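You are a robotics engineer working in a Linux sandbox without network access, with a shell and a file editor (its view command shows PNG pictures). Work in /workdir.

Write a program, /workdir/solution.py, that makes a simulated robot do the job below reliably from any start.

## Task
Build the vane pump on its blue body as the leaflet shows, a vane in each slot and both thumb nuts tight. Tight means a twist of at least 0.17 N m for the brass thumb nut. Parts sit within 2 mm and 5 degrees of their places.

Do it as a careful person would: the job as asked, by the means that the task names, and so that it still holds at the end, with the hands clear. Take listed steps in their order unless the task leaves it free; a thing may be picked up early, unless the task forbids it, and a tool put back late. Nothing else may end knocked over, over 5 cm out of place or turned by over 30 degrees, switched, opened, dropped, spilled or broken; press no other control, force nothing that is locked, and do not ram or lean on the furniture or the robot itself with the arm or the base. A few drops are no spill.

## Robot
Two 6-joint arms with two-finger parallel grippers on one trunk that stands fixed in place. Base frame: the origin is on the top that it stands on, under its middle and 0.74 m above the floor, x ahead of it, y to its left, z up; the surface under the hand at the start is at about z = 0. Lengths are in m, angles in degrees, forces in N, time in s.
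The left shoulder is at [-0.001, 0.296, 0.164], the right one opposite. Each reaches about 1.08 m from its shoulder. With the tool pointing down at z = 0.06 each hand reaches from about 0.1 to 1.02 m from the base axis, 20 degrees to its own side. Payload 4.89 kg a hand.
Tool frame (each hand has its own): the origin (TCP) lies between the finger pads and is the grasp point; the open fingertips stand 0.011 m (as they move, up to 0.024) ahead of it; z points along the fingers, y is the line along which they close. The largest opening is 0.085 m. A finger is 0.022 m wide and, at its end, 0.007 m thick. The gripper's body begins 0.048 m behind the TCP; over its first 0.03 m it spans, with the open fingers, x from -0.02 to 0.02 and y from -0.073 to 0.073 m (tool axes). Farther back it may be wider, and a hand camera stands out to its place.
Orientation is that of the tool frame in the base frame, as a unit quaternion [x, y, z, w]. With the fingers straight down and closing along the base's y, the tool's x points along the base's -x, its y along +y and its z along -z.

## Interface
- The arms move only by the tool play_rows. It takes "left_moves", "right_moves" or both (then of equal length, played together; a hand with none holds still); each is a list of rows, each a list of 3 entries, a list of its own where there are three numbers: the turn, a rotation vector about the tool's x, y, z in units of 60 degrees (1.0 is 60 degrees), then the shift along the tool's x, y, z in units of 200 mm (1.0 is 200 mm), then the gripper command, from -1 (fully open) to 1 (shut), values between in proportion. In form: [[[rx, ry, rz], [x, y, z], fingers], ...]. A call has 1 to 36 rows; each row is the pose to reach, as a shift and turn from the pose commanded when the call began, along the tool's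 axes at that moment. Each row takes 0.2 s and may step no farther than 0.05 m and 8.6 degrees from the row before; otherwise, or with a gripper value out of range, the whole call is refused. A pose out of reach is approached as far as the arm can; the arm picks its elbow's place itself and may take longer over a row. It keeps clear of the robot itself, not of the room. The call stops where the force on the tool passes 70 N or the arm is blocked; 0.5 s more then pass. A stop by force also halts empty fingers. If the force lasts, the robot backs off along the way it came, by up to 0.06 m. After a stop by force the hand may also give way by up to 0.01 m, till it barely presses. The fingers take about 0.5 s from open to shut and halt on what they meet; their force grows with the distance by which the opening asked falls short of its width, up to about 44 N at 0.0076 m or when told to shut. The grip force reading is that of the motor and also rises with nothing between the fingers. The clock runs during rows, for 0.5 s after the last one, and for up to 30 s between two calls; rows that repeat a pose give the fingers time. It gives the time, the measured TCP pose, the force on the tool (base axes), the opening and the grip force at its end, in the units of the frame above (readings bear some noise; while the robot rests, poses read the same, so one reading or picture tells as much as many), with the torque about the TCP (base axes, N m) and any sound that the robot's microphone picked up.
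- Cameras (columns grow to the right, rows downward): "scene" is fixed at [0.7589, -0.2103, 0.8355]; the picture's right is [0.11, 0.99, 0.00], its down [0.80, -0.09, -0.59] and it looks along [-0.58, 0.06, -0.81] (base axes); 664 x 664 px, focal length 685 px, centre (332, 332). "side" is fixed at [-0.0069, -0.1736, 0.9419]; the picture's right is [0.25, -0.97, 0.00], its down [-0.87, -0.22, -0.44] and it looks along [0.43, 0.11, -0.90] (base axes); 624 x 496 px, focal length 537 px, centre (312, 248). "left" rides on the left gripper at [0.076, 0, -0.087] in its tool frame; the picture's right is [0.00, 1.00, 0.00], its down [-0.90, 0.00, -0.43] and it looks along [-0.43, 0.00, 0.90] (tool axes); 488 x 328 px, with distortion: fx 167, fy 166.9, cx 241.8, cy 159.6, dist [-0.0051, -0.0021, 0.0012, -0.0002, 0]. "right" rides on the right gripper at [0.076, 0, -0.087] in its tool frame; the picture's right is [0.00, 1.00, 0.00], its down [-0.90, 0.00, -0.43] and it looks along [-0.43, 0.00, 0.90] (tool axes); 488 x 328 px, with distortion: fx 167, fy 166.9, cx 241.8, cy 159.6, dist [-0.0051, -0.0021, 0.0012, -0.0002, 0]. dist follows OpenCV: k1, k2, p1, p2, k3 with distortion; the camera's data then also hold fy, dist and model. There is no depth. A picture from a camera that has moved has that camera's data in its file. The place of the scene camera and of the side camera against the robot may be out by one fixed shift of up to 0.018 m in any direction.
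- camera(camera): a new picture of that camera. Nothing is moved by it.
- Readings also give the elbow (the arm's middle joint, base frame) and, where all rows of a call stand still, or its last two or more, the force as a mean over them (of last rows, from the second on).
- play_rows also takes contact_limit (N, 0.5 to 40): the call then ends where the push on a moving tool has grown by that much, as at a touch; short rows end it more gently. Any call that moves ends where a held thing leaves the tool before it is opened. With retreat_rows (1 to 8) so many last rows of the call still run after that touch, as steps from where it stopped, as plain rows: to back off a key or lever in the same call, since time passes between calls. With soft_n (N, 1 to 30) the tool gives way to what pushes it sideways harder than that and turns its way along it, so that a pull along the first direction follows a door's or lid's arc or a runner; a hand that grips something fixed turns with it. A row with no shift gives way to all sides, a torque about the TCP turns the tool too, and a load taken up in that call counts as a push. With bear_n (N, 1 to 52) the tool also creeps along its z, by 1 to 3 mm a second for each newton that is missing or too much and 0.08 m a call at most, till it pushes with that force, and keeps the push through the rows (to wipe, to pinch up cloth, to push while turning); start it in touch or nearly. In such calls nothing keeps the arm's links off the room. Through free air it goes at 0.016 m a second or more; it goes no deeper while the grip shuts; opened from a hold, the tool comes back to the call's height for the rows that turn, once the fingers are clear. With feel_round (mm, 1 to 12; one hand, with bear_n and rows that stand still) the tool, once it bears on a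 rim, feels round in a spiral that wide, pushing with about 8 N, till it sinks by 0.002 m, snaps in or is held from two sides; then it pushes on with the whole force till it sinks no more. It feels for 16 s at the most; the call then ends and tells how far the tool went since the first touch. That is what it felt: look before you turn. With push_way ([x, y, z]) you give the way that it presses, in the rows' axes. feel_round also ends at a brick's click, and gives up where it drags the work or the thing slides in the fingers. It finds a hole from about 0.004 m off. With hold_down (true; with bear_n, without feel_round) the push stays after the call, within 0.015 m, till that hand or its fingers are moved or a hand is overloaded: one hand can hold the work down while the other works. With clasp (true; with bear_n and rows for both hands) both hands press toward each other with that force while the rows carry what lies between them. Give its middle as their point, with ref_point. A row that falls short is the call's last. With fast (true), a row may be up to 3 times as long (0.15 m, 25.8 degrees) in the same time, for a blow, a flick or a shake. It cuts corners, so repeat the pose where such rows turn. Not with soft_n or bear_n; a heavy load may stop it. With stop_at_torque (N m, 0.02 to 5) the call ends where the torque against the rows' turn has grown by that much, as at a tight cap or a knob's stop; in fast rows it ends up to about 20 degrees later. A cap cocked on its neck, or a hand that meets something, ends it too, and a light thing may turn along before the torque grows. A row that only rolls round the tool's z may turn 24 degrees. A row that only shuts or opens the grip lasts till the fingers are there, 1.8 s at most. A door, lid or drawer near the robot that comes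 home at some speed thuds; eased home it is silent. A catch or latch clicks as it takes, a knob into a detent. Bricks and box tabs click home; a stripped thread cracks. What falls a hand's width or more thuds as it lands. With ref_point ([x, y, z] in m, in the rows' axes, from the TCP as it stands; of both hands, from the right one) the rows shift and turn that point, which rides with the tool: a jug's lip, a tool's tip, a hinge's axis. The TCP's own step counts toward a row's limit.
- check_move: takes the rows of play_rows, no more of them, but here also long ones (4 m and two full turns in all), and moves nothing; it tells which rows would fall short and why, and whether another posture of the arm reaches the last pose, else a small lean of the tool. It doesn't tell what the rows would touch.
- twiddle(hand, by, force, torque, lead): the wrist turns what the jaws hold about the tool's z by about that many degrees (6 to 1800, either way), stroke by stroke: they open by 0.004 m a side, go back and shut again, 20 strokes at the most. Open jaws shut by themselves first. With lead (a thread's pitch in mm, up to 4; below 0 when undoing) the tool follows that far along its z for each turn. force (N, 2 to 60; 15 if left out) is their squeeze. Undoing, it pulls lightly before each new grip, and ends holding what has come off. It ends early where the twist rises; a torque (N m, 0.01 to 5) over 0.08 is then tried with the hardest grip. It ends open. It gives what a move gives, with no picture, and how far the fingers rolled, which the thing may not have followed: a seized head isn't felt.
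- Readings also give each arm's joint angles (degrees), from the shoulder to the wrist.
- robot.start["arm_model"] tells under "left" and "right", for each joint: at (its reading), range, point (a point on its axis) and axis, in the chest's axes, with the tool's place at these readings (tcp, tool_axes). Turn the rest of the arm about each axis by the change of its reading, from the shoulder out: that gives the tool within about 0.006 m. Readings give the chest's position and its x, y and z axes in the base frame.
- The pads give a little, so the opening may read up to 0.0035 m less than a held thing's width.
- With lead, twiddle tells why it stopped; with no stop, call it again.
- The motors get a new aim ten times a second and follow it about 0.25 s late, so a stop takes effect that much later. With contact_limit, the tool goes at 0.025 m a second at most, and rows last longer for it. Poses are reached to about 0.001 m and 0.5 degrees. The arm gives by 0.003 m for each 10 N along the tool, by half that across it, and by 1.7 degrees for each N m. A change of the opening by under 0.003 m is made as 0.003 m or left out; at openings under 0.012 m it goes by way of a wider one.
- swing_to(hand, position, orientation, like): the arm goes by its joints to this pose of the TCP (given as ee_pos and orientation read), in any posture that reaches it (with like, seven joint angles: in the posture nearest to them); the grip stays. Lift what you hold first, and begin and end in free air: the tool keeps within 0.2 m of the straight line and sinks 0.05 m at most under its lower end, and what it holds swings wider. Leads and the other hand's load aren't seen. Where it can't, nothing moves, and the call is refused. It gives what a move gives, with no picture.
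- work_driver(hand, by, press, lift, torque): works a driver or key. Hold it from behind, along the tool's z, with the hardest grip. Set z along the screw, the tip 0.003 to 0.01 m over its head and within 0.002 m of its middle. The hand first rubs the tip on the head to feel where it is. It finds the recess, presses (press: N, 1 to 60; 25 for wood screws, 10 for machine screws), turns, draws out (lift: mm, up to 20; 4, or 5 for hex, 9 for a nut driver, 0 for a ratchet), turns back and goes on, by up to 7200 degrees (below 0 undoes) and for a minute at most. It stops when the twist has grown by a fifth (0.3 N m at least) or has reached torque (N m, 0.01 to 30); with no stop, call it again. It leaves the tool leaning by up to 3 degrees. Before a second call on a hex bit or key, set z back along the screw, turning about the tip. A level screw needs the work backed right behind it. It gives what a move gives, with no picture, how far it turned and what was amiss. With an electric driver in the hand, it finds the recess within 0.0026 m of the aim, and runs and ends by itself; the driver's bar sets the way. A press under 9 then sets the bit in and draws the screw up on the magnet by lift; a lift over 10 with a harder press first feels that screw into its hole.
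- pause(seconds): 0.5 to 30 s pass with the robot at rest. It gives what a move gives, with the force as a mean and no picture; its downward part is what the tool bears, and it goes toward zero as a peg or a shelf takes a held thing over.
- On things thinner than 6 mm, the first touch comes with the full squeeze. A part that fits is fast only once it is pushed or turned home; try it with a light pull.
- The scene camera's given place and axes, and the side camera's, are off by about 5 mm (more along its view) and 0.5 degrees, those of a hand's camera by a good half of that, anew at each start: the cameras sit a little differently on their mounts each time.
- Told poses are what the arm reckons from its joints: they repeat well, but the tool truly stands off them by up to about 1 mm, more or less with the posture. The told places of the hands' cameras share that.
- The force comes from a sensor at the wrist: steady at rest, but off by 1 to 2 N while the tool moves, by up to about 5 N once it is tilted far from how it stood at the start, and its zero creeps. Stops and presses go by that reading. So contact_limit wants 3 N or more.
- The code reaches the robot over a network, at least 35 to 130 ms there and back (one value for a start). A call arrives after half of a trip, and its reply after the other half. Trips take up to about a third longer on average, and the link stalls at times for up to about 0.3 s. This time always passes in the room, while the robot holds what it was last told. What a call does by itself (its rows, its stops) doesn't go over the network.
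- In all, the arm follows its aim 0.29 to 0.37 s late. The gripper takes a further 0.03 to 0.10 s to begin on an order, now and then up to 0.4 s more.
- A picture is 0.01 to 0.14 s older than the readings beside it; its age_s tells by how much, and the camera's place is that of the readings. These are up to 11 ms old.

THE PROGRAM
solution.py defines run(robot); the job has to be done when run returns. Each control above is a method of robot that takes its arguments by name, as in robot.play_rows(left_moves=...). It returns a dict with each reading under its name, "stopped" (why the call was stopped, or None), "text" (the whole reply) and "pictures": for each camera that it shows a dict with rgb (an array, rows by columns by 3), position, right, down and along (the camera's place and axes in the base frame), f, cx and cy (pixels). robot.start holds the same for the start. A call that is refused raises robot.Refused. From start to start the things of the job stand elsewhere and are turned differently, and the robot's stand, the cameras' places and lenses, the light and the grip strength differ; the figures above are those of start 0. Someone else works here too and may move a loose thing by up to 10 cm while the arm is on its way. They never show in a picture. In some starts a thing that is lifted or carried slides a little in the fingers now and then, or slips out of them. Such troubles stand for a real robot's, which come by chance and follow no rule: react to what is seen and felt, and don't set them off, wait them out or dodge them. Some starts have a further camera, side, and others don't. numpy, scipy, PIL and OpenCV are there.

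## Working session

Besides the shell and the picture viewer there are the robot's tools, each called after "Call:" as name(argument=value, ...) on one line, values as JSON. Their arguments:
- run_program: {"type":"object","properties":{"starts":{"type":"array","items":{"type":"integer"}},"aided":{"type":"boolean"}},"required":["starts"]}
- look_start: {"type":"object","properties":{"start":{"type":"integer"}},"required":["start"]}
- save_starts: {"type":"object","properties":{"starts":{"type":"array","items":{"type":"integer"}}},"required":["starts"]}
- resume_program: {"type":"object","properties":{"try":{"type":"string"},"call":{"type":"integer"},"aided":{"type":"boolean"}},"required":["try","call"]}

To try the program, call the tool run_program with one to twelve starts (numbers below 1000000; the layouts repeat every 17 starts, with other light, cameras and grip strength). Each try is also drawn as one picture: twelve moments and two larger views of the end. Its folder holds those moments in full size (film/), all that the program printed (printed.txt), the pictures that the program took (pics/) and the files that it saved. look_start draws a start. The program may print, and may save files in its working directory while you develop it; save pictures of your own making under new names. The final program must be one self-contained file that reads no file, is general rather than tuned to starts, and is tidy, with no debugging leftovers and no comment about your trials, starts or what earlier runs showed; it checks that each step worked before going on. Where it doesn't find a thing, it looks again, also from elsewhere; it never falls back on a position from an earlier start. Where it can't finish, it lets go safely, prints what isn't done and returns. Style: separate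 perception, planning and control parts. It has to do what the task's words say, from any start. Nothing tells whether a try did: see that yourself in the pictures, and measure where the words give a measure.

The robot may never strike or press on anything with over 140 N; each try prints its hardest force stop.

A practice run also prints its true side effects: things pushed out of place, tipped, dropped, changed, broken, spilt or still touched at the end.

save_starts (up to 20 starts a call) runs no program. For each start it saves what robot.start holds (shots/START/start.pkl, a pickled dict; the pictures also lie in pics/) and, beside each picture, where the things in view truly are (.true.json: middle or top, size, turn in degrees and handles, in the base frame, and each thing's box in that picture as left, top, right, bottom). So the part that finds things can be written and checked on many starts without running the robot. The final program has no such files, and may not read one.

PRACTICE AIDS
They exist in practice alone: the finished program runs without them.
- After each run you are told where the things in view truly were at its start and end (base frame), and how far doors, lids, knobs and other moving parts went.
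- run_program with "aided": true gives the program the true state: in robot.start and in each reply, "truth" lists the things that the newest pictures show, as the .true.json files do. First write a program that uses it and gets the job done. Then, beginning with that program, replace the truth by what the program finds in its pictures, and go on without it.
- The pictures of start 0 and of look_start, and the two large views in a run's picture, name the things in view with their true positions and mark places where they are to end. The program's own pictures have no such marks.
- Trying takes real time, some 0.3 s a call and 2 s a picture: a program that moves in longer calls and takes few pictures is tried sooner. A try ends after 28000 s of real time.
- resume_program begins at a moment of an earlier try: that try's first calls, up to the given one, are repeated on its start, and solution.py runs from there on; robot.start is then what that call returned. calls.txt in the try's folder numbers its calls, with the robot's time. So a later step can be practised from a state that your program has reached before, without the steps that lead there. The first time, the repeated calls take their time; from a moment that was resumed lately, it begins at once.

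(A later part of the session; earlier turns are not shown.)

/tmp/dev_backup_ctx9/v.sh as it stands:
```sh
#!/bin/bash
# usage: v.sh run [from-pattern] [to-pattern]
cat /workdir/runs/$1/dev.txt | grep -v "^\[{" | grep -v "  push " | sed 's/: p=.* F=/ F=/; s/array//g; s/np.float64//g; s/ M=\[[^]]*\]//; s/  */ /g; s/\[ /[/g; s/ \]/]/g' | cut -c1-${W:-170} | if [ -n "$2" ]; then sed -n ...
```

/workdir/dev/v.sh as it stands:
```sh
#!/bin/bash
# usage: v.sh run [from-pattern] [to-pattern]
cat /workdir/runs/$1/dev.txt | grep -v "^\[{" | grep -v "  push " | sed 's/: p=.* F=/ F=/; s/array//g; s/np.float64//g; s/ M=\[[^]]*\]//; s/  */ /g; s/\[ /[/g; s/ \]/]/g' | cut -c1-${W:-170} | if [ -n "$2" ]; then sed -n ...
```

```bash
cd /workdir/dev && ls && cat build.py && cat e10.py && cat e10a.py && grep -n "146[0-9]\.\|145[0-9]\." /workdir/runs/037_start53/calls.txt | head -40
```

```text
ba.py
base.py
build.py
cam.py
data.py
devlog.py
dm.py
dz.py
e1.py
e10.py
e10a.py
e2.py
e3.py
e4.py
e5.py
e6.py
e7.py
e8.py
e9.py
lay.py
layouts.py
lib.py
m1.py
m2.py
m3.py
mont.py
old_p1.py
old_p2.py
old_p3.py
old_p4.py
old_p5.py
p1_shapes.py
p2_vision.py
p3_control.py
p4_planning.py
p5_job.py
pin.py
proto.py
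proto2.py
proto3.py
proto4.py
protolib.py
slides.py
sub.py
t1.py
t10.py
t11.py
t12.py
t13.py
t14.py
t15.py
t16.py
t17.py
t18.py
t19.py
t2.py
t20.py
t21.py
t22.py
t23.py
t24.py
t25.py
t26.py
t27.py
t28.py
t3.py
t4.py
t5.py
t6.py
t7.py
t8.py
t9.py
tools.py
v.sh
v1.py
import sys, re
mode = sys.argv[1] if len(sys.argv) > 1 else 'dev'
parts = ['p1_shapes.py', 'p2_vision.py', 'p3_control.py', 'p4_planning.py', 'p5_job.py']
text = ''.join(open('/workdir/dev/' + p).read() for p in parts)
clean = ''.join(l for l in text.splitlines(True) if not l.rstrip().endswith('# DEV'))
open('/workdir/dev/lib.py', 'w').write(clean)
if mode == 'final':
    text = clean
else:
    text += open('/workdir/dev/devlog.py').read() + ''.join(open('/workdir/dev/' + p).read() for p in sys.argv[2:])
compile(text, 'solution.py', 'exec')
open('/workdir/solution.py', 'w').write(text)
print(mode, len(text.splitlines()), 'lines')


def run(robot):
    if "arm_model" not in robot.start:
        robot.start["arm_model"] = {"left": {"point": [[0.06, 0.42, 0]]}, "right": {"point": [[0.06, -0.42, 0]]}}
    robot = _Spy(robot)
    bench = Bench(robot)
    scout = Scout(bench)
    fitter = Fitter(bench, scout)
    try:
        for hand in bench.hands:
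            if abs(hand.heading(hand.aim)) > 120 or hand.aim[0, 3] < -100: hand.parked = True
        gone = STEPS[:DONE + 1]
        lost = None
        for step in gone:
            lost = next(p for p in bench.parts if p.kind is step.kind)
            bench.parts.remove(lost)
        _pump = Bench.pump
        views = scout.survey() if DONE < 3 else None
        if DONE >= 3:
            for hand in bench.hands: hand.park()
            for hand in bench.hands:
                bench.use(hand)
                for step in STEPS[:DONE]: bench.fitted[step] = step.seat
                views = []
                for tool in calibration_poses(hand, BODY_AT[:2, 3]):
                    hand.move(tool) if views else hand.travel(tool, TRAVEL_HEIGHT)
                    views.append(hand.look())
                if len(views) < 4: continue
                pieces = [p for p in bench.pump() if p[0] in (BODY, RING)]
                fit = fit_pose(pieces, BODY_AT, views, reaches=(5, 4, 3) + WIDE, calibrate=True)
                hand.mount.calibrated = True
                fit = fit_pose(pieces, fit.pose, views, reaches=NARROW, calibrate=True)
                dev("cal", show(fit.pose), fit.score)
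                bench.bodies[hand] = fit.pose
        for step in STEPS[:DONE]: bench.fitted[step] = step.seat
        lost.slot = None
        lost.trail = [np.array(TRAIL)]
        bench.parts.append(lost)
        if DONE == 11: fitter.bed_vanes()
        else: fitter.fit(STEPS[DONE])
        print("fitted")
    except (Hopeless, Trouble) as reason:
        print("Stopped", reason)
    except Exception:
        print(traceback.format_exc())
    finally:
        save_log()
        fitter.withdraw()


def run(robot):
    if "arm_model" not in robot.start:
        robot.start["arm_model"] = {"left": {"point": [[0.06, 0.42, 0]]}, "right": {"point": [[0.06, -0.42, 0]]}}
    robot = _Spy(robot)
    bench = Bench(robot)
    scout = Scout(bench)
    fitter = Fitter(bench, scout)
    try:
        for hand in bench.hands:
            if abs(hand.heading(hand.aim)) > 120 or hand.aim[0, 3] < -100: hand.parked = True
        gone = STEPS[:DONE + 1]
        lost = None
        for step in gone:
            lost = next(p for p in bench.parts if p.kind is step.kind)
            bench.parts.remove(lost)
        _pump = Bench.pump
        views = scout.survey() if DONE < 3 else None
        if DONE >= 3:
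            for hand in bench.hands: hand.park()
            for hand in bench.hands:
                bench.use(hand)
                for step in STEPS[:DONE]: bench.fitted[step] = step.seat
                views = []
                for tool in calibration_poses(hand, BODY_AT[:2, 3]):
                    hand.move(tool) if views else hand.travel(tool, TRAVEL_HEIGHT)
                    views.append(hand.look())
                if len(views) < 4: continue
                pieces = [p for p in bench.pump() if p[0] in (BODY, RING)]
                fit = fit_pose(pieces, BODY_AT, views, reaches=(5, 4, 3) + WIDE, calibrate=True)
                hand.mount.calibrated = True
                fit = fit_pose(pieces, fit.pose, views, reaches=NARROW, calibrate=True)
                dev("cal", show(fit.pose), fit.score)
                bench.bodies[hand] = fit.pose
        for step in STEPS[:DONE]: bench.fitted[step] = step.seat
        lost.slot = None
        lost.trail = [np.array(TRAIL)]
        bench.parts.append(lost)
        if DONE == 11: fitter.bed_vanes()
        else: fitter.fit(STEPS[DONE])
        print("fitted")
    except (Hopeless, Trouble) as reason:
        print("Stopped", reason)
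    except Exception:
        print(traceback.format_exc())
    finally:
        save_log()
        fitter.withdraw()
DONE, TRAIL, BODY_AT = 11, (420., 5.), pose(289.9, 155, 0, -90)
866:866 1452.9 s play_rows
867:867 1454.0 s play_rows
868:868 1455.1 s play_rows
869:869 1456.2 s play_rows
870:870 1457.3 s play_rows
871:871 1458.4 s play_rows
872:872 1459.5 s play_rows
873:873 1460.8 s play_rows
874:874 1462.1 s play_rows
875:875 1463.6 s play_rows
876:876 1463.6 s camera
877:877 1463.8 s check_move
878:878 1464.9 s play_rows
879:879 1467.4 s play_rows
880:880 1467.4 s camera
```

```bash
cd /workdir/dev && cat p5_job.py
```

```text
# ====================================================================================== THE JOB

THREAD_PITCH, NUT_TORQUE, NUT_TRIED, NUT_TIGHT = 1.25, 0.25, 0.215, 0.19
ATTEMPTS, HOME_WITHIN, THICK_END = 24, 1.6, 12.9
SURE, UNSURE = 0.55, 0.28
ROTOR_TURN, ROTOR_STROKE, ROTOR_PLAY = 300.0, 80.0, 6.0


class Hopeless(Exception):
    """The job can't be carried on."""


@dataclass(eq=False)
class Part:
    """A loose part. place is None while it is lost or carried, and slot is its pose in the holder while it stands there.

    For the search: the spots where it has lately been, the best of the unsure sightings, and where tries have failed.
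    """
    kind: Kind
    slot: np.ndarray = None
    place: np.ndarray = None
    last_place: np.ndarray = None
    trail: list = field(default_factory=list)
    hunch: Fit = None
    failed_at: list = field(default_factory=list)
    mishaps: int = 0

    @property
    def standing(self):
        return self.place is not None and tilt_of(self.place) < 3

    def lose(self):
        if self.place is not None:
            self.trail.insert(0, transform(self.place, self.kind.solid.middle)[:2])
            self.last_place, self.place, self.slot, self.hunch = self.place, None, None, None

    def trust_hunch(self, bar):
        if self.place is None and self.hunch and self.hunch.score > bar:
            self.place = self.kind.righted(self.hunch.pose)
            dev("   => ", show(self.place), round(self.hunch.score, 2), true_note(self.kind, self.place))  # DEV

    def doubt(self, place):
        """What speaks against a pose: the tries that have already failed there."""
        middle = transform(place, self.kind.solid.middle)
        return 0.08 * sum(apart(middle, spot) < 15 for spot in self.failed_at)


class Bench:
    """The hands, and what is known of where things are. Each hand has its own pose of the body."""

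    def __init__(self, robot):
        self.hands = [Hand(robot, "left"), Hand(robot, "right")]
        self.hand = self.hands[0]
        self.bodies = {}
        self.holder = None
        self.parts = [Part(kind, slot) for kind, slots in HOLDER_SLOTS.items() for slot in slots]
        self.parts += [Part(kind) for kind in (ROTORS, COVERS, RINGS, NUTS, NUTS)]
        self.fitted = {}

    @property
    def body(self):
        return self.bodies[self.hand]

    def use(self, hand):
        for other in self.hands:
            if other is not hand:
                other.park()
        hand.unpark()
        self.hand = hand

    def ready_hands(self):
        """The calibrated hands, the one at work first."""
        return sorted(self.bodies, key=lambda hand: hand is not self.hand)

    def pump(self):
        return [(BODY, ORIGIN)] + [(step.kind.solid, place) for step, place in self.fitted.items()]

    def kit(self):
        return [(HOLDER, ORIGIN)] + [(part.kind.solid, part.slot) for part in self.parts if part.slot is not None]

    def things(self, *but):
        """All that is known to be on the bench, as (solid, pose) pairs."""
        things = [(solid, self.body @ place) for solid, place in self.pump()]
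        things += [(part.kind.solid, part.place) for part in self.parts if part not in but and part.place is not None]
        return things + ([] if self.holder is None or HOLDER in but else [(HOLDER, self.holder)])

    def beside_kit(self):
        return self.things(HOLDER, *(part for part in self.parts if part.slot is not None))

    def set_holder(self, place):
        self.holder = place
        for part in self.parts:
            if part.slot is not None:
                part.place = None if place is None else place @ part.slot

    def empty_slots(self, kind):
        return [slot for slot in HOLDER_SLOTS.get(kind, [])
                if self.holder is not None and not any(part.slot is slot for part in self.parts)]

    def askew_poses(self, kind, spot, half):
        """The poses near a spot in which a part may be caught in a slot of the holder or of the rotor."""
        slots = [(self.holder @ slot, HOLDER_TOP - HOLDER_FLOOR) for slot in self.empty_slots(kind)]
        step = STEPS[len(self.fitted)]
        if kind is VANES and step.kind is VANES:
            slots += [(self.body @ step.seat @ pose(x=outward), RING_TOP - BODY_TOP) for outward in (0, 3)]
        return [place for slot, depth in slots if apart(slot, spot) < half for place in askew_in(kind, slot, depth)]

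    def hole_of(self, part):
        """The hole in the holder in which a rod leans, or None."""
        return next((slot for slot in self.empty_slots(part.kind) if part.kind is not VANES and tilt_of(part.place) < 35
                     and length(place_of(self.holder @ slot) - place_of(part.place)) < 9), None)

    def surfaces(self, spot, half):
        """The level surfaces within a square on which a part may come to rest, as centre, half width and height."""
        tops = [PLATE_TOP, BODY_TOP] + [{RINGS: RING_TOP, COVERS: COVER_TOP}[step.kind] for step in self.fitted
                                        if step.kind in (RINGS, COVERS)]
        raised = [(self.body, 70, top) for top in tops] + [(self.holder, 85, HOLDER_TOP)] * (self.holder is not None)
        return [(spot, half, 0.0)] + [(spot, half, top) if half < size else (spot_of(frame), size, top)
                                      for frame, size, top in raised if apart(frame, spot) < half + size]

    def in_work_area(self, place):
        return (place[0, 3] > 0 and apart(place, self.body) < 600
                and all(apart(place, base) > 100 for base in [ORIGIN] + [hand.base for hand in self.hands]))

    def oddity(self, kind, place):
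        """What speaks against a small part out here, where the leaflet's stand and other jobs' things look like one."""
        middle = transform(place, kind.solid.middle)
        front = max([LEAFLET_FOOT - 10] + [transform(at, solid.points)[:, 0].max() + 10 for solid, at in self.things()
                                           if solid is HOLDER])
        return 0.3 * (kind.thin and middle[0] > front or kind.width < 25 and apart(middle, self.body) > 470)

    def next_part(self, kind):
        """The part of this kind to go on with: one on the pump, else the easiest to take."""
        def order(part):
            on_pump = any(apart(near, self.body) < 60 for near in (part.trail[:1] if part.place is None else [part.place]))
            return part.mishaps // 4, not on_pump, part.place is None, not part.standing, part.slot is not None

        return min((part for part in self.parts if part.kind is kind), key=order)


class Scout:
    """Finds things with the hands' cameras and keeps the bench up to date."""

    def __init__(self, bench):
        self.bench = bench

    def look_over(self, spot, heights, yaws, obstacles=()):
        """A picture of a spot, in a list, from the first of these heights at which the hand has room; else none."""
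        hand = self.bench.hand
        tool = next((tool for height in heights for tool in viewpoints(hand, spot, height, yaws, obstacles)), None)
        if tool is None:
            return []
        hand.set_opening(FULL_OPENING)
        try:
            hand.travel(at_height(tool, max(tool[2, 3], LOOK_HEIGHT)), TRAVEL_HEIGHT)
        except OutOfReach:
            return []
        if tool[2, 3] < LOOK_HEIGHT and hand.feel(tool, limit=6):
            hand.rise(15)
        return [hand.look()]

    def look_round(self, spot, heights=(LOOK_HEIGHT, SURVEY_HEIGHT), obstacles=()):
        """Pictures of a spot from three sides."""
        hand = self.bench.hand
        yaws = hand.heading(tool_pose(*spot, 0, 0)) + np.array([0, -25, 25])
        twists = (110, 0, -110) if hand.twist(hand.aim) > 0 else (-110, 0, 110)
        views = [view for twist in twists for view in self.look_over(spot, heights, yaws + twist, obstacles)]
        hand.rise_to(LOOK_HEIGHT)
        return views

    def calibrate(self, guess):
        """Fits the body and the camera's mount together; returns whether the pictures bear them out."""
        hand, views = self.bench.hand, []
        for tool in calibration_poses(hand, spot_of(guess)):
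            hand.move(tool) if views else hand.travel(tool, TRAVEL_HEIGHT)
            views.append(hand.look())
        if len(views) < 4:
            return False
        pieces = [(BODY, ORIGIN)]
        [[(_, guess)]] = search_poses(pieces, views[2:3], place_of(guess), 30, yaw_of(guess) + np.arange(-4, 5, 2), 1)
        fit = fit_pose(pieces, guess, views, reaches=(5, 4, 3) + WIDE, calibrate=True)
        hand.mount.calibrated = True
        fit = fit_pose(pieces, fit.pose, views, reaches=NARROW, calibrate=True)
        dev("calibrated", hand.side, len(views), show(fit.pose), round(fit.score, 2), hand.mount.error.round(4))  # DEV
        if fit.score < 0.45:
            hand.mount.reset()
            return False
        self.bench.bodies[hand] = fit.pose
        return True

    def find_body(self):
        """Sweeps the bench till the body is found; returns the pictures round it."""
        bench = self.bench
        for x, hand in itertools.product((290, 220), bench.hands):
            bench.use(hand)
            views = [view for y in range(850, -451, -130)
                     for view in self.look_over(np.array([x, y * hand.outward]), (SURVEY_HEIGHT,), (-90, 90))]
            if any(self.calibrate(fit.pose) for fit in find_poses([(BODY, ORIGIN)], views, 360)[:2] if fit.score > 0.25):
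                return [view for view in views if abs(view.middle[1] - bench.body[1, 3]) < 500]
        raise Hopeless("the pump's body wasn't found")

    def survey(self):
        bench = self.bench
        for hand in sorted(bench.hands, key=lambda hand: -hand.tool[1, 3] * hand.outward):
            hand.park()
        views = self.find_body()
        self.find_holder(views)
        for part in bench.parts:
            if part.slot is None:
                self.pick_out(part, views)
        first, guess = bench.hand, bench.body
        for hand in bench.hands:
            if hand is not first and hand.may_reach(hand.upright(*place_of(guess))):
                bench.use(hand)
                if not self.calibrate(guess):
                    bench.use(first)

    def find_holder(self, views):
        bench = self.bench
        bench.set_holder(None)
        fits = find_poses(bench.kit(), views, 360, FLAT, bench.things())
        dev("kit", [(show(fit.pose), round(fit.score, 2)) for fit in fits[:2]])  # DEV
        if fits and fits[0].score > 0.33:
            bench.set_holder(fits[0].pose)

    def pick_out(self, part, views):
        kind, bench = part.kind, self.bench
        fits = find_poses([(kind.solid, ORIGIN)], views, kind.symmetry, kind.spread, bench.things(), 8)
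        fits = [fit for fit in fits if apart(fit.pose, bench.body) < 520]
        dev("found", kind.name, [(place_of(f.pose)[:2].round(), round(f.score, 2)) for f in fits[:3]])  # DEV
        if fits and fits[0].score > (0.6 if kind is NUTS else 0.42):
            part.place = fits[0].pose

    def locate(self, part, views):
        """Corrects the pose of a standing part from pictures taken on the way down to it."""
        bench, kind = self.bench, part.kind
        if part.slot is not None:
            fit = fit_pose(bench.kit(), bench.holder, views[-1:], FLAT, bench.beside_kit())
        else:
            fit = fit_pose([(kind.solid, ORIGIN)], part.place, views, kind.spread, bench.things(part))
        dev("  located", views[-1].index, show(fit.pose), round(fit.score, 2), round(fit.seen), true_note(kind, fit.pose @ (ORIGIN if part.slot is None else part.slot)))  # DEV
        if fit.score < (0.25 if kind.thin and part.slot is None else 0.35):
            raise Trouble(f"the {kind.name} isn't at its place")
        if part.slot is not None:
            bench.set_holder(fit.pose)
        else:
            part.place = fit.pose

    def confirm(self, part, place, views):
        """How well the pictures bear out a part about at this pose."""
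        solid, others = part.kind.solid, self.bench.things(part)
        spread = part.kind.spread if tilt_of(place) < 3 else FLAT
        return evidence(solid, fit_part(solid, place, views, spread, others, NARROW).pose, views, others)

    def rotor_turn(self):
        """How far the fitted rotor is turned from its place, as far as its six slots tell."""
        bench = self.bench
        seat, views = shifted(bench.body, z=BODY_TOP), [bench.hand.look()]
        others = [(solid, place) for solid, place in bench.things() if solid not in (ROTOR, VANE)]
        fits = best_first(fit_pose([(ROTOR, ORIGIN)], seat @ pose(yaw=yaw), views, (0.5, 0.5, 0, 0, 0, 5), others)
                          for yaw in range(0, 60, 6))
        dev("  rotor", views[0].index, [(round(wrapped(yaw_of(inverse(seat) @ f.pose), 60), 1), round(f.score, 2)) for f in fits[:5]], round(fits[0].seen), true_note(ROTORS, seat), true_vanes())  # DEV
        return wrapped(yaw_of(inverse(seat) @ fits[0].pose), 60)

    def take_stock(self, spot):
        """Looks round a spot, gives up the poses that no longer hold and finds the lost parts there."""
        bench, views = self.bench, []
        for hand in sorted(bench.ready_hands(), key=lambda hand: not hand.is_at_ease(spot)):
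            if len(views) < 2 and 140 < length(spot - hand.base) < 930:
                bench.use(hand)
                views = self.look_round(spot)
        dev("  stock", spot.round(), [view.index for view in views])  # DEV
        if len(views) < 2:
            return
        if bench.holder is None:
            self.find_holder(views)
        elif apart(bench.holder, spot) < 170:
            fit = fit_pose(bench.kit(), bench.holder, views, FLAT, bench.beside_kit())
            dev("  holder", show(fit.pose), round(fit.score, 2))  # DEV
            bench.set_holder(fit.pose) if fit.score > 0.35 else self.find_holder(views)
        for part in bench.parts:
            if part.place is not None and apart(part.place, spot) < 110:
                fit = self.confirm(part, part.place, views)
                dev("   check", part.kind.name, spot_of(part.place).round(), round(fit.score, 2), round(fit.seen))  # DEV
                if fit.score < 0.14 and fit.seen > 30:
                    part.lose()
        for part in bench.parts:
            if part.place is None and part.slot is None:
                self.find_in_place(part, views) or self.find_fallen(part, views, spot)

    def find_in_place(self, part, views):
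        """Whether a lost part stands in the holder or where it last stood."""
        bench = self.bench
        for slot in bench.empty_slots(part.kind):
            fit = self.confirm(part, bench.holder @ slot, views)
            dev("   slot", part.kind.name, spot_of(fit.pose).round(), round(fit.score, 2), round(fit.seen))  # DEV
            rivals = (evidence(part.kind.solid, place, views, bench.things()).score
                      for place in bench.askew_poses(part.kind, fit.pose, 10))
< truncated lines 301-472 >
....place = plan.kind.righted(goal)
        self.let_go()

    def straighten(self, part, slot):
        """Pushes a rod that leans in its hole upright; returns whether a hand had room for that."""
        bench, kind = self.bench, part.kind
        upright = bench.holder @ slot
        under_top = shifted(upright, *(transform(part.place, [0, 0, kind.solid.height - 6])[:2] - spot_of(upright)))
        plan = self.first_possible(under_top, lambda hand: straightenings(hand, kind, under_top, upright, bench.things(part)))
        if plan is None:
            return False
        hand, tool = plan.hand, under_top @ plan.grasp
        self.misses.append((hand, tool))
        hand.set_opening(plan.opening)
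        hand.travel(at_height(tool, LOOK_HEIGHT + 4), TRAVEL_HEIGHT)
        if hand.feel(tool, limit=5) or hand.feel(upright @ plan.grasp, limit=6, step=2):
            raise Trouble(f"the fingers met something beside the {kind.name}")
        for opening in np.linspace(plan.opening, kind.width + 1.5, 6)[1:]:
            hand.set_opening(opening)
        hand.set_opening(plan.opening)
        self.let_go()
        part.place = upright
        part.lose()
        self.scout.take_stock(spot_of(upright))
        return True

    def drag(self, part):
        """Draws a part a little way out of a corner in which it can't be gripped."""
        kind, things = part.kind, self.bench.things(part)
        plan = self.first_possible(part.place, lambda hand: drags(hand, kind, part.place, things))
        if plan is None:
            raise Trouble(f"the {kind.name} is out of reach")
        hand, tool = plan.hand, part.place @ plan.grasp
        self.misses.append((hand, tool))
        hand.set_opening(0)
        hand.travel(at_height(tool, LOOK_HEIGHT + 4), TRAVEL_HEIGHT)
        if hand.feel(shifted(tool, z=9), limit=5):
            raise Trouble(f"the fingers met something above the {kind.name}")
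        hand.push(shifted(tool, z=-5), 2.5)
        say(hand, f"on top {place_of(hand.tool) - place_of(tool)}")  # DEV
        pressing = shifted(hand.aim, z=-1.5)
        hand.play([pressing] * 3)
        hand.feel(at_height(plan.goal @ plan.grasp, pressing[2, 3]), limit=12, step=2)
        say(hand, "dragged")  # DEV
        self.let_go()
        part.lose()
        self.scout.take_stock(transform(plan.goal, kind.solid.middle)[:2])

    def relocate(self, part, clear_way=True):
        """Brings a part to a free spot, upright if one grasp allows that. What is in its way is moved first."""
        bench, kind = self.bench, part.kind
        things = bench.things(part)
        spots = free_spots(bench.bodies, bench.body, kind.solid, part.place, things)
        spots = [spot for spot in spots if apart(spot, transform(part.place, kind.solid.middle)) > 40][:8]
        for obstacles in (things, bench.things(*bench.parts))[:1 + clear_way]:
            grips = {hand: pinches(hand, kind, part.place, obstacles) for hand in bench.bodies}
            dev("  pinches", {hand.side: len(g) for hand, g in grips.items()}, "spots", len(spots))  # DEV
            for tilt in (0, 90, 180)[:1 + round(tilt_of(part.place) / 90)]:
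                plan = self.first_possible(part.place, lambda hand: relocations(
                    hand, kind, part.place, grips[hand], tilt, spots, things))
                if plan is None:
                    continue
                for other in bench.parts:
                    if other is not part and other.place is not None and clearance(
                            part.place @ plan.grasp, plan.opening, [(other.kind.solid, other.place)]) <= 0.4:
                        return self.relocate(other, clear_way=False)
                if self.grip(part, plan):
                    self.lift(part, plan)
                    self.set_down(plan.goal)
                    self.scout.take_stock(transform(plan.goal, kind.solid.middle)[:2])
                return None
        return self.drag(part)

    def free_hand(self):
        """Sets down what the hand still holds, where it was taken or on a free spot, and lifts the hand clear."""
        bench, hand, part, plan = self.bench, self.hand, self.part, self.plan
        if plan and part.place is None:
            hand.settle()
            part.trail = list(np.linspace(spot_of(plan.held), part.trail[-1], 9))
            if self.holds() and apart(plan.held, part.last_place) > 10:
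                hand.rise_to(plan.carrying_height + 20)
                things = bench.things()
                spots = free_spots(bench.bodies, bench.body, plan.kind.solid, hand.aim, things)[:8]
                hold = pose(yaw=tool_yaw(plan.grasp))
                plans = (other for tilt in (0, 90, 180)
                         for other in settings_down(hand, plan.kind, hold, plan.width, plan.grasp, tilt, spots, things))
                goal = next((other.goal for other in plans if hand.reaches(other.goal @ plan.grasp)), part.last_place)
                self.set_down(goal, 34)
            elif self.holds():
                self.set_down(part.last_place)
        self.let_go()

    # ---- seating

    def plan_fitting(self, step, part):
        bench = self.bench
        for leans in ((0,), (-8, 8, -16, 16))[:1 + (part.kind is not NUTS)] if part.standing else ():
            plan = self.first_possible(part.place, lambda hand: fittings(
                hand, part.kind, part.place, bench.bodies[hand] @ step.seat, bench.things(part), leans))
            if plan:
                return plan
        return None

    def insert(self, step, plan):
        """Brings the held part over its seat and lowers it till the pump guides it."""
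        hand, kind, bottom = self.hand, step.kind, plan.goal[2, 3]

        def tool(height, turn=0.0):
            return hand.unturned(at_height(plan.goal @ pose(yaw=turn), height) @ plan.grasp, place_of(inverse(plan.grasp)))

        def guided():
            return plan.held[2, 3] <= step.guided

        above = tool(CLEAR_HEIGHT - 5)
        hand.move(at_height(above, hand.aim[2, 3]), above)
        for turn in (0, 15, -15, 30, 8, -8, 22, -22) if kind is ROTORS else (0, 0):
            if hand.feel(tool(step.entry + 7, turn), limit=6):
                raise Trouble(f"the {kind.name} met something above its seat")
            self.recheck_grasp(plan, (3, 0.3, 3, 0.5, 4, 3))
            touched = hand.feel(tool(step.entry + 2, turn), limit=6)
            dev("  before entry", touched, show(inverse(plan.goal) @ plan.held))  # DEV
            if kind is DOWELS:
                hand.push(tool(step.entry - 4), 5)
            elif not touched:
                hand.feel(tool(step.entry + 1, turn), tool(bottom + (plan.drop or -2), turn), limit=6, step=3)
            say(hand, f"inserted foot {show(inverse(plan.goal) @ plan.held)}")  # DEV
            if not guided():
                hand.bear(10, soft_n=1)
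                say(hand, f"borne foot {show(inverse(plan.goal) @ plan.held)}")  # DEV
            if not guided():
                hand.bear(12, feel_round=3)
                say(hand, f"felt round foot {show(inverse(plan.goal) @ plan.held)}")  # DEV
            if guided() and self.holds():
                if kind is DOWELS:
                    hand.push(tool(bottom + 3), 28)
                if turn:
                    hand.feel(tool(bottom + plan.drop), limit=10)
                return
            hand.rise(step.entry + 7 - plan.held[2, 3], step=6)
        raise Trouble(f"the {kind.name} doesn't go in")

    def tighten(self):
        """Runs a nut down, then tries it with the hardest grip and reads the twist."""
        hand = self.hand
        for _ in range(7):
            if hand.screw(1800, THREAD_PITCH, NUT_TORQUE):
                say(hand, "screwed")  # DEV
                hand.settle()
                rest, twist = hand.moment[2], 0.0
                hand.set_opening(0)
                for _ in range(10):
                    hand.play([hand.aim @ pose(yaw=1.5)] * 5)
                    twist = max(twist, hand.moment[2] - rest)
                    say(hand, f"tried {hand.moment[2] - rest:.2f}")  # DEV
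                    if twist > NUT_TRIED:
                        break
                if twist > NUT_TIGHT:
                    return
        raise Trouble("the thumb nut doesn't get tight")

    def press_home(self, step, part):
        """Sets the shut fingertips on a part and presses; it is home if they come down to the height of its top."""
        bench = self.bench
        for hand in bench.ready_hands():
            bench.use(hand)
            tool = plan_touch(hand, transform(bench.body @ step.seat, step.spot), bench.things())
            if tool is None:
                continue
            hand.set_opening(0)
            hand.travel(at_height(tool, LOOK_HEIGHT + 4), LOOK_HEIGHT + 4)
            tool = hand.unturned(tool, np.array([0, 0, fingertips(0)]))
            hand.feel(shifted(tool, z=15 if step.kind is DOWELS else 4), limit=5)
            for force in (50, 60) if step.kind is DOWELS else (8, 20):
                proud = hand.push(shifted(tool, z=-4), force) - 4
                say(hand, f"pressed, proud {proud:.2f}")  # DEV
                if proud < HOME_WITHIN:
                    break
            hand.rise_to(LOOK_HEIGHT + 4)
            if not -2.8 < proud < HOME_WITHIN:
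                part.place = shifted(part.place, z=proud)
                raise Trouble(f"the top of the {step.name} is felt {proud:+.1f} mm from its height")
            return
        raise Trouble(f"the {step.name} can't be reached to press it home")

    def inspect(self, step, part):
        """Makes sure by eye that a part is in its seat."""
        self.hand.set_opening(FULL_OPENING)
        spread = tuple(min(s, limit) for s, limit in zip(step.kind.spread, (0.5, 0.5, 0, 0, 0, 3)))
        fit = fit_pose([(step.kind.solid, ORIGIN)], part.place, [self.hand.look()], spread, self.bench.things(part), NARROW)
        dev("  inspected", self.hand.view.index, show(inverse(part.place) @ fit.pose), round(fit.score, 2), round(fit.seen), true_note(step.kind, part.place))  # DEV
        if not step.kind.thin and fit.score < 0.35:
            raise Trouble(f"the {step.name} isn't seen in its seat")

    def turn_rotor(self):
        """Turns the rotor round by its shaft, so that the cam ring pushes back the vanes that have slid outward."""
        hand = self.hand
        grip = hand.upright(*place_of(self.bench.body @ pose(z=SHAFT_FOOT) @ SHAFTS.grasp(0, 0)))
        hand.set_opening(SHAFTS.opening(SHAFTS.width))
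        hand.travel(at_height(grip, LOOK_HEIGHT + 4), LOOK_HEIGHT + 4)
        if hand.feel(grip, limit=6):
            raise Trouble("the fingers met something beside the shaft")
        turned = self.scout.rotor_turn()
        for _ in range(7):
            stroke = min(ROTOR_STROKE, ROTOR_TURN - turned)
            hand.set_opening(SHAFTS.opening(SHAFTS.width))
            hand.move(grip @ pose(yaw=stroke / 2))
            hand.set_opening(SHAFTS.width - 5)
            hand.move(grip @ pose(yaw=-stroke / 2))
            say(hand, f"stroke {stroke:.1f}")  # DEV
            lag = wrapped(turned + stroke - self.scout.rotor_turn(), 60)
            if lag > 2 * ROTOR_PLAY:
                raise Trouble("the rotor doesn't turn freely")
            turned += stroke - lag
            if turned > ROTOR_TURN - 1.5:
                return hand.move(hand.aim @ pose(yaw=ROTOR_PLAY / 2))
        raise Trouble("the rotor doesn't come round to its place")

    def bed_vanes(self):
        for _ in range(3):
            try:
                return self.turn_rotor()
            except Trouble as trouble:
                print(f"vanes: {trouble}.")
            finally:
                self.hand.set_opening(SHAFTS.opening(SHAFTS.width))
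                self.let_go()
                self.scout.rotor_turn()  # DEV

    def advance(self, step, part):
        """Does the next thing that a part needs; returns whether it is then fitted."""
        bench, kind = self.bench, part.kind
        self.part = part
        if part.place is None:
            self.scout.search(part)
        hole = None if part.standing else bench.hole_of(part)
        if hole is not None and self.straighten(part, hole):
            return False
        plan = self.plan_fitting(step, part)
        if plan is None:
            self.relocate(part)
            return False
        if not self.grip(part, plan):
            return False
        if not (kind is NUTS and apart(part.place, plan.goal) < 3):
            plan.grasp = centred(kind, inverse(part.place) @ self.hand.tool)
            self.recheck_grasp(plan, (1, 0.3, 0, 0, 0, 2))
            self.lift(part, plan)
            self.insert(step, plan)
        part.place = plan.goal
        seated = inverse(bench.body) @ plan.goal
        if kind is NUTS:
            self.tighten()
        self.let_go()
        self.press_home(step, part)
        self.inspect(step, part)
        bench.parts.remove(part)
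        bench.fitted[step] = seated
        return True

    def recover(self):
        """After a mishap: frees the hand and looks at how things lie round the part."""
        part = self.part
        part.mishaps += 1
        if part.place is not None:
            part.failed_at.append(transform(part.place, part.kind.solid.middle))
        self.free_hand()
        part.lose()
        self.scout.take_stock(part.trail[0] if part.trail else spot_of(self.hand.tool))

    def fit(self, step):
        upset = False
        for _ in range(ATTEMPTS):
            dev("==", step.name, "recover" * upset)  # DEV
            try:
                if upset:
                    self.recover()
                    upset = False
                if self.advance(step, self.bench.next_part(step.kind)):
                    return
            except Trouble as trouble:
                print(f"{step.name}: {trouble}.")
                say(self.hand, f"TROUBLE {trouble}")  # DEV
                upset = True
        raise Hopeless(f"the {step.name} couldn't be fitted")

    def withdraw(self):
        """Leaves the hand empty and well above the work."""
        for _ in range(3):
            try:
                self.free_hand()
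                return self.hand.rise_to(260)
            except Trouble as trouble:
                print(f"Withdrawing: {trouble}.")


def run(robot):
    robot = _Spy(robot)  # DEV
    bench = Bench(robot)
    scout = Scout(bench)
    fitter = Fitter(bench, scout)
    try:
        scout.survey()
        for step in STEPS:
            if step.kind is COVERS:
                fitter.bed_vanes()
            fitter.fit(step)
        print("The pump is built and both thumb nuts are tight.")
    except (Hopeless, Trouble) as reason:
        print(f"Stopped: {reason}. Not done: {', '.join(step.name for step in STEPS if step not in bench.fitted)}.")
    except Exception:  # DEV
        print(traceback.format_exc())  # DEV
    finally:
        save_log()  # DEV
        fitter.withdraw()
```

```bash
cd /workdir/dev && sed -n 296,475p p5_job.py; sed -n 845,882p /workdir/runs/037_start53/calls.txt; W=250 ./v.sh 037_start53 2>/dev/null | grep -n "inspected\|== " | tail -30
```

```text
        for slot in bench.empty_slots(part.kind):
            fit = self.confirm(part, bench.holder @ slot, views)
            dev("   slot", part.kind.name, spot_of(fit.pose).round(), round(fit.score, 2), round(fit.seen))  # DEV
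            rivals = (evidence(part.kind.solid, place, views, bench.things()).score
                      for place in bench.askew_poses(part.kind, fit.pose, 10))
            if (fit.score - part.doubt(fit.pose) / 2 > 0.4 and apart(fit.pose, bench.holder @ slot) < 2
                    and all(fit.score > rival for rival in rivals)):
                part.place, part.slot = bench.holder @ slot, slot
                return True
        if part.last_place is not None and tilt_of(part.last_place) < 3:
            fit = self.confirm(part, part.last_place, views)
            dev("   last", part.kind.name, spot_of(fit.pose).round(), round(fit.score, 2), round(fit.seen))  # DEV
            if fit.score - part.doubt(fit.pose) > 0.6:
                part.place = fit.pose
        return part.place is not None

    def find_fallen(self, part, views, spot):
        """Picks out the likeliest poses of a part that may lie anyhow, and makes sure from close by."""
        bench, kind = self.bench, part.kind
        others, tried = bench.things(), []

        def candidates(pictures, centre, half, *guesses):
            fits = resting_fits(kind.solid, kind.attitudes, pictures, bench.surfaces(centre, half), others,
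                                bench.in_work_area, [*guesses, *bench.askew_poses(kind, centre, half)])
            fits = [Fit(f.pose, f.score - part.doubt(f.pose) - bench.oddity(kind, f.pose), f.seen) for f in fits]
            dev("   fits", kind.name, [v.index for v in pictures], [(transform(f.pose, kind.solid.middle).round().astype(int).tolist(), round(tilt_of(f.pose)), round(f.score, 2), round(f.seen)) for f in fits[:4]], true_all(kind))  # DEV
            return best_first(fits)

        best = part.hunch or Fit(None, UNSURE, 0.0)
        for fit in candidates(views, spot, 160):
            middle = transform(fit.pose, kind.solid.middle)[:2]
            if fit.score > max(UNSURE, best.score - 0.1) and len(tried) < 3 and all(apart(middle, t) > 30 for t in tried):
                tried.append(middle)
                close = self.look_round(middle, (45, 70, 100, LOOK_HEIGHT), others + [(kind.solid, fit.pose)])
                closer = candidates(close, middle, 35, fit.pose) if len(close) > 1 else [fit]
                if closer and closer[0].score > UNSURE and is_alike(kind, closer[0].pose, fit.pose):
                    closer[0].score = max(closer[0].score, fit.score)
                best = best_first([best] + closer)[0]
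        if best.pose is not None:
            part.hunch = best
            part.trust_hunch(SURE)

    def search(self, part):
        """Looks from spot to spot for a lost part, and makes do with a less sure sighting the longer that takes."""
        bench = self.bench
        for _ in range(2):
            for count, spot in enumerate(search_spots(part.trail or [spot_of(bench.body)], bench.body), 1):
                self.take_stock(spot)
                part.trust_hunch(SURE - 0.03 * count)
                if part.place is not None:
                    return
            part.failed_at.clear()
        raise Hopeless(f"a {part.kind.name} wasn't found")


class Fitter:
    """Moves the parts: takes them, seats them, stands up what has fallen and checks each step."""

    def __init__(self, bench, scout):
        self.bench, self.scout = bench, scout
        self.part = self.plan = None
        self.misses = []

    @property
    def hand(self):
        return self.bench.hand

    def holds(self):
        return self.plan is not None and -3.6 < self.hand.opening - self.plan.width < 2.5

    def has_failed(self, hand, tool):
        """Whether the hand has twice come away empty from about this pose."""
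        return sum(other is hand and length(place_of(tool) - place_of(missed)) < 10
                   and length(turn_of(tool @ inverse(missed))) < 25 for other, missed in self.misses) >= 2

    def first_possible(self, place, plans_of):
        """The first of either hand's plans for a part at this pose that the arm can carry out, or None."""
        for hand in self.bench.ready_hands():
            plans = (plan for plan in plans_of(hand) if not self.has_failed(hand, place @ plan.grasp))
            for plan in itertools.islice(plans, 60):
                self.bench.use(hand)
                if within_reach(plan, place):
                    dev("  plan", hand.side, "grasp", show(plan.grasp @ DOWN), "w", plan.width, "goal", show(plan.goal), "drop", plan.drop, "leans", round(lean_of(place @ plan.grasp)), round(lean_of(plan.goal @ plan.grasp)))  # DEV
                    return plan
        return None

    # ---- taking and letting go

    def grip(self, part, plan):
        """Shuts the fingers on a part; returns False, with an empty hand, if it is the other end of the shaft."""
        hand, kind = self.hand, part.kind
        self.part = part
        self.misses.append((hand, part.place @ plan.grasp))
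        hand.set_opening(plan.opening)
        hand.travel(at_height(part.place @ plan.grasp, LOOK_HEIGHT + 4), TRAVEL_HEIGHT)
        if part.standing:
            views = [hand.look()]
            self.scout.locate(part, views)
            close = shifted(part.place @ plan.grasp, z=kind.solid.height - kind.grip_height + 8)
            if close[2, 3] < LOOK_HEIGHT - 14:
                if hand.feel(close, limit=7):
                    raise Trouble(f"something is in the way above the {kind.name}")
                self.scout.locate(part, views + [hand.look()])
        tool = hand.unturned(part.place @ plan.grasp, np.array([0, 0, fingertips(plan.width)]))
        over = at_height(tool, min(tool[2, 3] + 25, hand.aim[2, 3] - 4))
        if hand.feel(at_height(tool, hand.aim[2, 3] - 4), over, tool, limit=6):
            say(hand, f"touched {place_of(hand.tool) - place_of(tool)}")  # DEV
            if hand.tool[2, 3] > tool[2, 3] + 2:
                raise Trouble(f"the fingers met something beside the {kind.name}")
            hand.rise(1.0)
        self.plan = plan
        hand.set_opening(0) if part.standing else self.pinch(part, plan, tool)
        say(hand, "shut")  # DEV
        if not self.holds():
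            raise Trouble(f"the {kind.name} isn't between the fingers")
        self.misses.pop()
        if kind is SHAFTS and plan.width < 15 and (hand.opening > THICK_END) != (plan.width > THICK_END):
            self.let_go()
            part.place, part.slot = SHAFT.flipped(part.place), None
            return False
        return True

    def pinch(self, part, plan, tool):
        """Shuts on a fallen part. The fingertips could ride over a low one, so they are first set down beside it
        and then shut no farther than the hold needs."""
        hand = self.hand
        hand.set_opening(plan.width + 4)
        if clearance(shifted(tool, z=-2), plan.width, self.bench.things(part)) < 0:
            hand.push(shifted(tool, z=-3.5), 2.5)
            say(hand, f"down {place_of(hand.tool) - place_of(tool)}")  # DEV
            plan.grasp = inverse(part.place) @ hand.tool
        hand.set_opening(max(plan.width - 6.5, 0))

    def lift(self, part, plan):
        hand = self.hand
        way_out = part.place[:3, 2] if 3 < tilt_of(part.place) < 35 else ORIGIN[:3, 2]
        part.trail.clear()
        part.lose()
        if hand.feel(shifted(hand.aim, *(16 * way_out)), limit=14):
            raise Trouble(f"the {part.kind.name} is stuck")
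        hand.rise_to(plan.carrying_height)

    def recheck_grasp(self, plan, spread):
        """Looks at how a part sits in the fingers. Of a thin one they leave too little in sight."""
        kind = plan.kind
        if not self.holds():
            raise Trouble(f"the {kind.name} has slipped out")
        if not kind.thin:
            view = self.hand.look()
            grip = pose(z=kind.grip_height, yaw=tool_yaw(plan.grasp))
            spread = spread[:5] + (spread[5] * bool(kind.symmetry),)
            fit = fit_pose([(kind.solid, inverse(grip))], plan.held @ grip, [view], spread, self.bench.things(self.part))
            dev("  in hand", view.index, show(inverse(plan.held @ grip) @ fit.pose), round(fit.score, 2), round(fit.seen), true_note(kind, plan.held))  # DEV
            if fit.score > 0.35:
                plan.grasp = grip @ inverse(fit.pose) @ view.tool
        else:  # DEV
            self.hand.look()  # DEV
            dev("  in hand", self.hand.view.index, true_note(kind, plan.held))  # DEV

    def let_go(self):
        hand, plan, self.plan = self.hand, self.plan, None
        if plan:
            hand.set_opening(plan.opening)
            say(hand, "opened")  # DEV
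        hand.rise_to(max(LOOK_HEIGHT + 4, hand.aim[2, 3] + 28 * bool(plan)), step=15)

    def set_down(self, goal, margin=14.0):
        """Lowers the held part by feel, from this margin above its goal, and lets go."""
        hand, plan = self.hand, self.plan
        tool = goal @ plan.grasp
        if apart(tool, hand.aim) > 10 or abs(lean_of(tool) - lean_of(hand.aim)) > 5:
            hand.travel(shifted(tool, z=margin + 30), plan.carrying_height + margin - 14)
        hand.feel(at_height(tool, min(hand.aim[2, 3], tool[2, 3] + 4)), limit=4) or hand.push(shifted(tool, z=-4), 3)
        say(hand, f"set down {show(inverse(goal) @ plan.held)}")  # DEV
        if not self.holds():
            raise Trouble(f"the {plan.kind.name} has slipped out")
        self.part.place = plan.kind.righted(goal)
        self.let_go()

    def straighten(self, part, slot):
845 1417.0 s check_move
846 1418.3 s play_rows
847 1422.2 s play_rows
848 1422.3 s camera
849 1427.7 s play_rows
850 1427.7 s camera
851 1430.1 s play_rows
852 1431.2 s play_rows
853 1431.2 s camera
854 1433.0 s play_rows
855 1434.7 s play_rows
856 1436.8 s play_rows
857 1439.7 s play_rows
858 1439.7 s camera
859 1441.1 s play_rows
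860 1443.4 s play_rows
861 1444.5 s play_rows
862 1446.2 s play_rows
863 1446.6 s check_move
864 1447.7 s play_rows
865 1449.4 s play_rows
866 1452.9 s play_rows
867 1454.0 s play_rows
868 1455.1 s play_rows
869 1456.2 s play_rows
870 1457.3 s play_rows
871 1458.4 s play_rows
872 1459.5 s play_rows
873 1460.8 s play_rows
874 1462.1 s play_rows
875 1463.6 s play_rows
876 1463.6 s camera
877 1463.8 s check_move
878 1464.9 s play_rows
879 1467.4 s play_rows
880 1467.4 s camera
881 1472.8 s play_rows
882 1472.8 s camera
124:== cam ring 
135: inspected 71 [0.12 0.19 0.] [-0.08 0. 0.] 0.68 365 T d=[0.7 -0.8 0.] yaw=-0 tilt=0
136:== rotor 
144:== rotor recover
153:== rotor recover
170: inspected 90 [0.2 0.08 0.] [0.05 0. 0.] 0.83 180 T d=[0.4 -0.8 0.] yaw=-0 tilt=0
171:== vane 1 
179:== vane 1 recover
203: inspected 104 [-0.16 -0.29 0.] [0.06 0. 0.] 0.67 22 T d=[0.5 -1.6 0.] yaw=-0 tilt=0
204:== vane 2 
215: inspected 109 [-0.01 -0.01 0.] [-0.02 0. 0.] 0.26 7 T d=[5. -2.7 0.] yaw=1 tilt=0
216:== vane 3 
224:== vane 3 recover
247:== vane 3 
258: inspected 124 [0.11 -0.01 0.] [-0.05 0. 0.] 0.6 19 T d=[1. 0.1 0.] yaw=-0 tilt=0
259:== vane 4 
270: inspected 129 [0.2 -0.1 0.] [0. 0. 0.] 0.68 26 T d=[0.5 -0. 0.] yaw=-0 tilt=0
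271:== vane 5 
279:== vane 5 recover
300: inspected 140 [-0.25 0.06 0.] [0.02 0. 0.] 0.8 23 T d=[0.9 -0.9 0.] yaw=-0 tilt=0
301:== vane 6 
311:== vane 6 
322: inspected 148 [-0.07 -0.04 0.] [-0.01 0. 0.] 0.65 20 T d=[-0.1 -0.7 0.] yaw=-0 tilt=180
323:== cover 
334: inspected 153 [-0.23 0.37 0.] [-0.14 0. 0.] 0.75 278 T d=[0.7 -0.8 0.6] yaw=-0 tilt=0
335:== thumb nut 1 
343:== thumb nut 1 recover
359: inspected 164 [0.35 -0.05 0.] [-0. 0. 0.] 0.79 64 T d=[0.8 -1. 0.6] yaw=-0 tilt=0
360:== thumb nut 2 
373: inspected 169 [0.26 -0.05 0.] [-0. 0. 0.] 0.82 64 T d=[0. -0.7 0.6] yaw=-0 tilt=0
```

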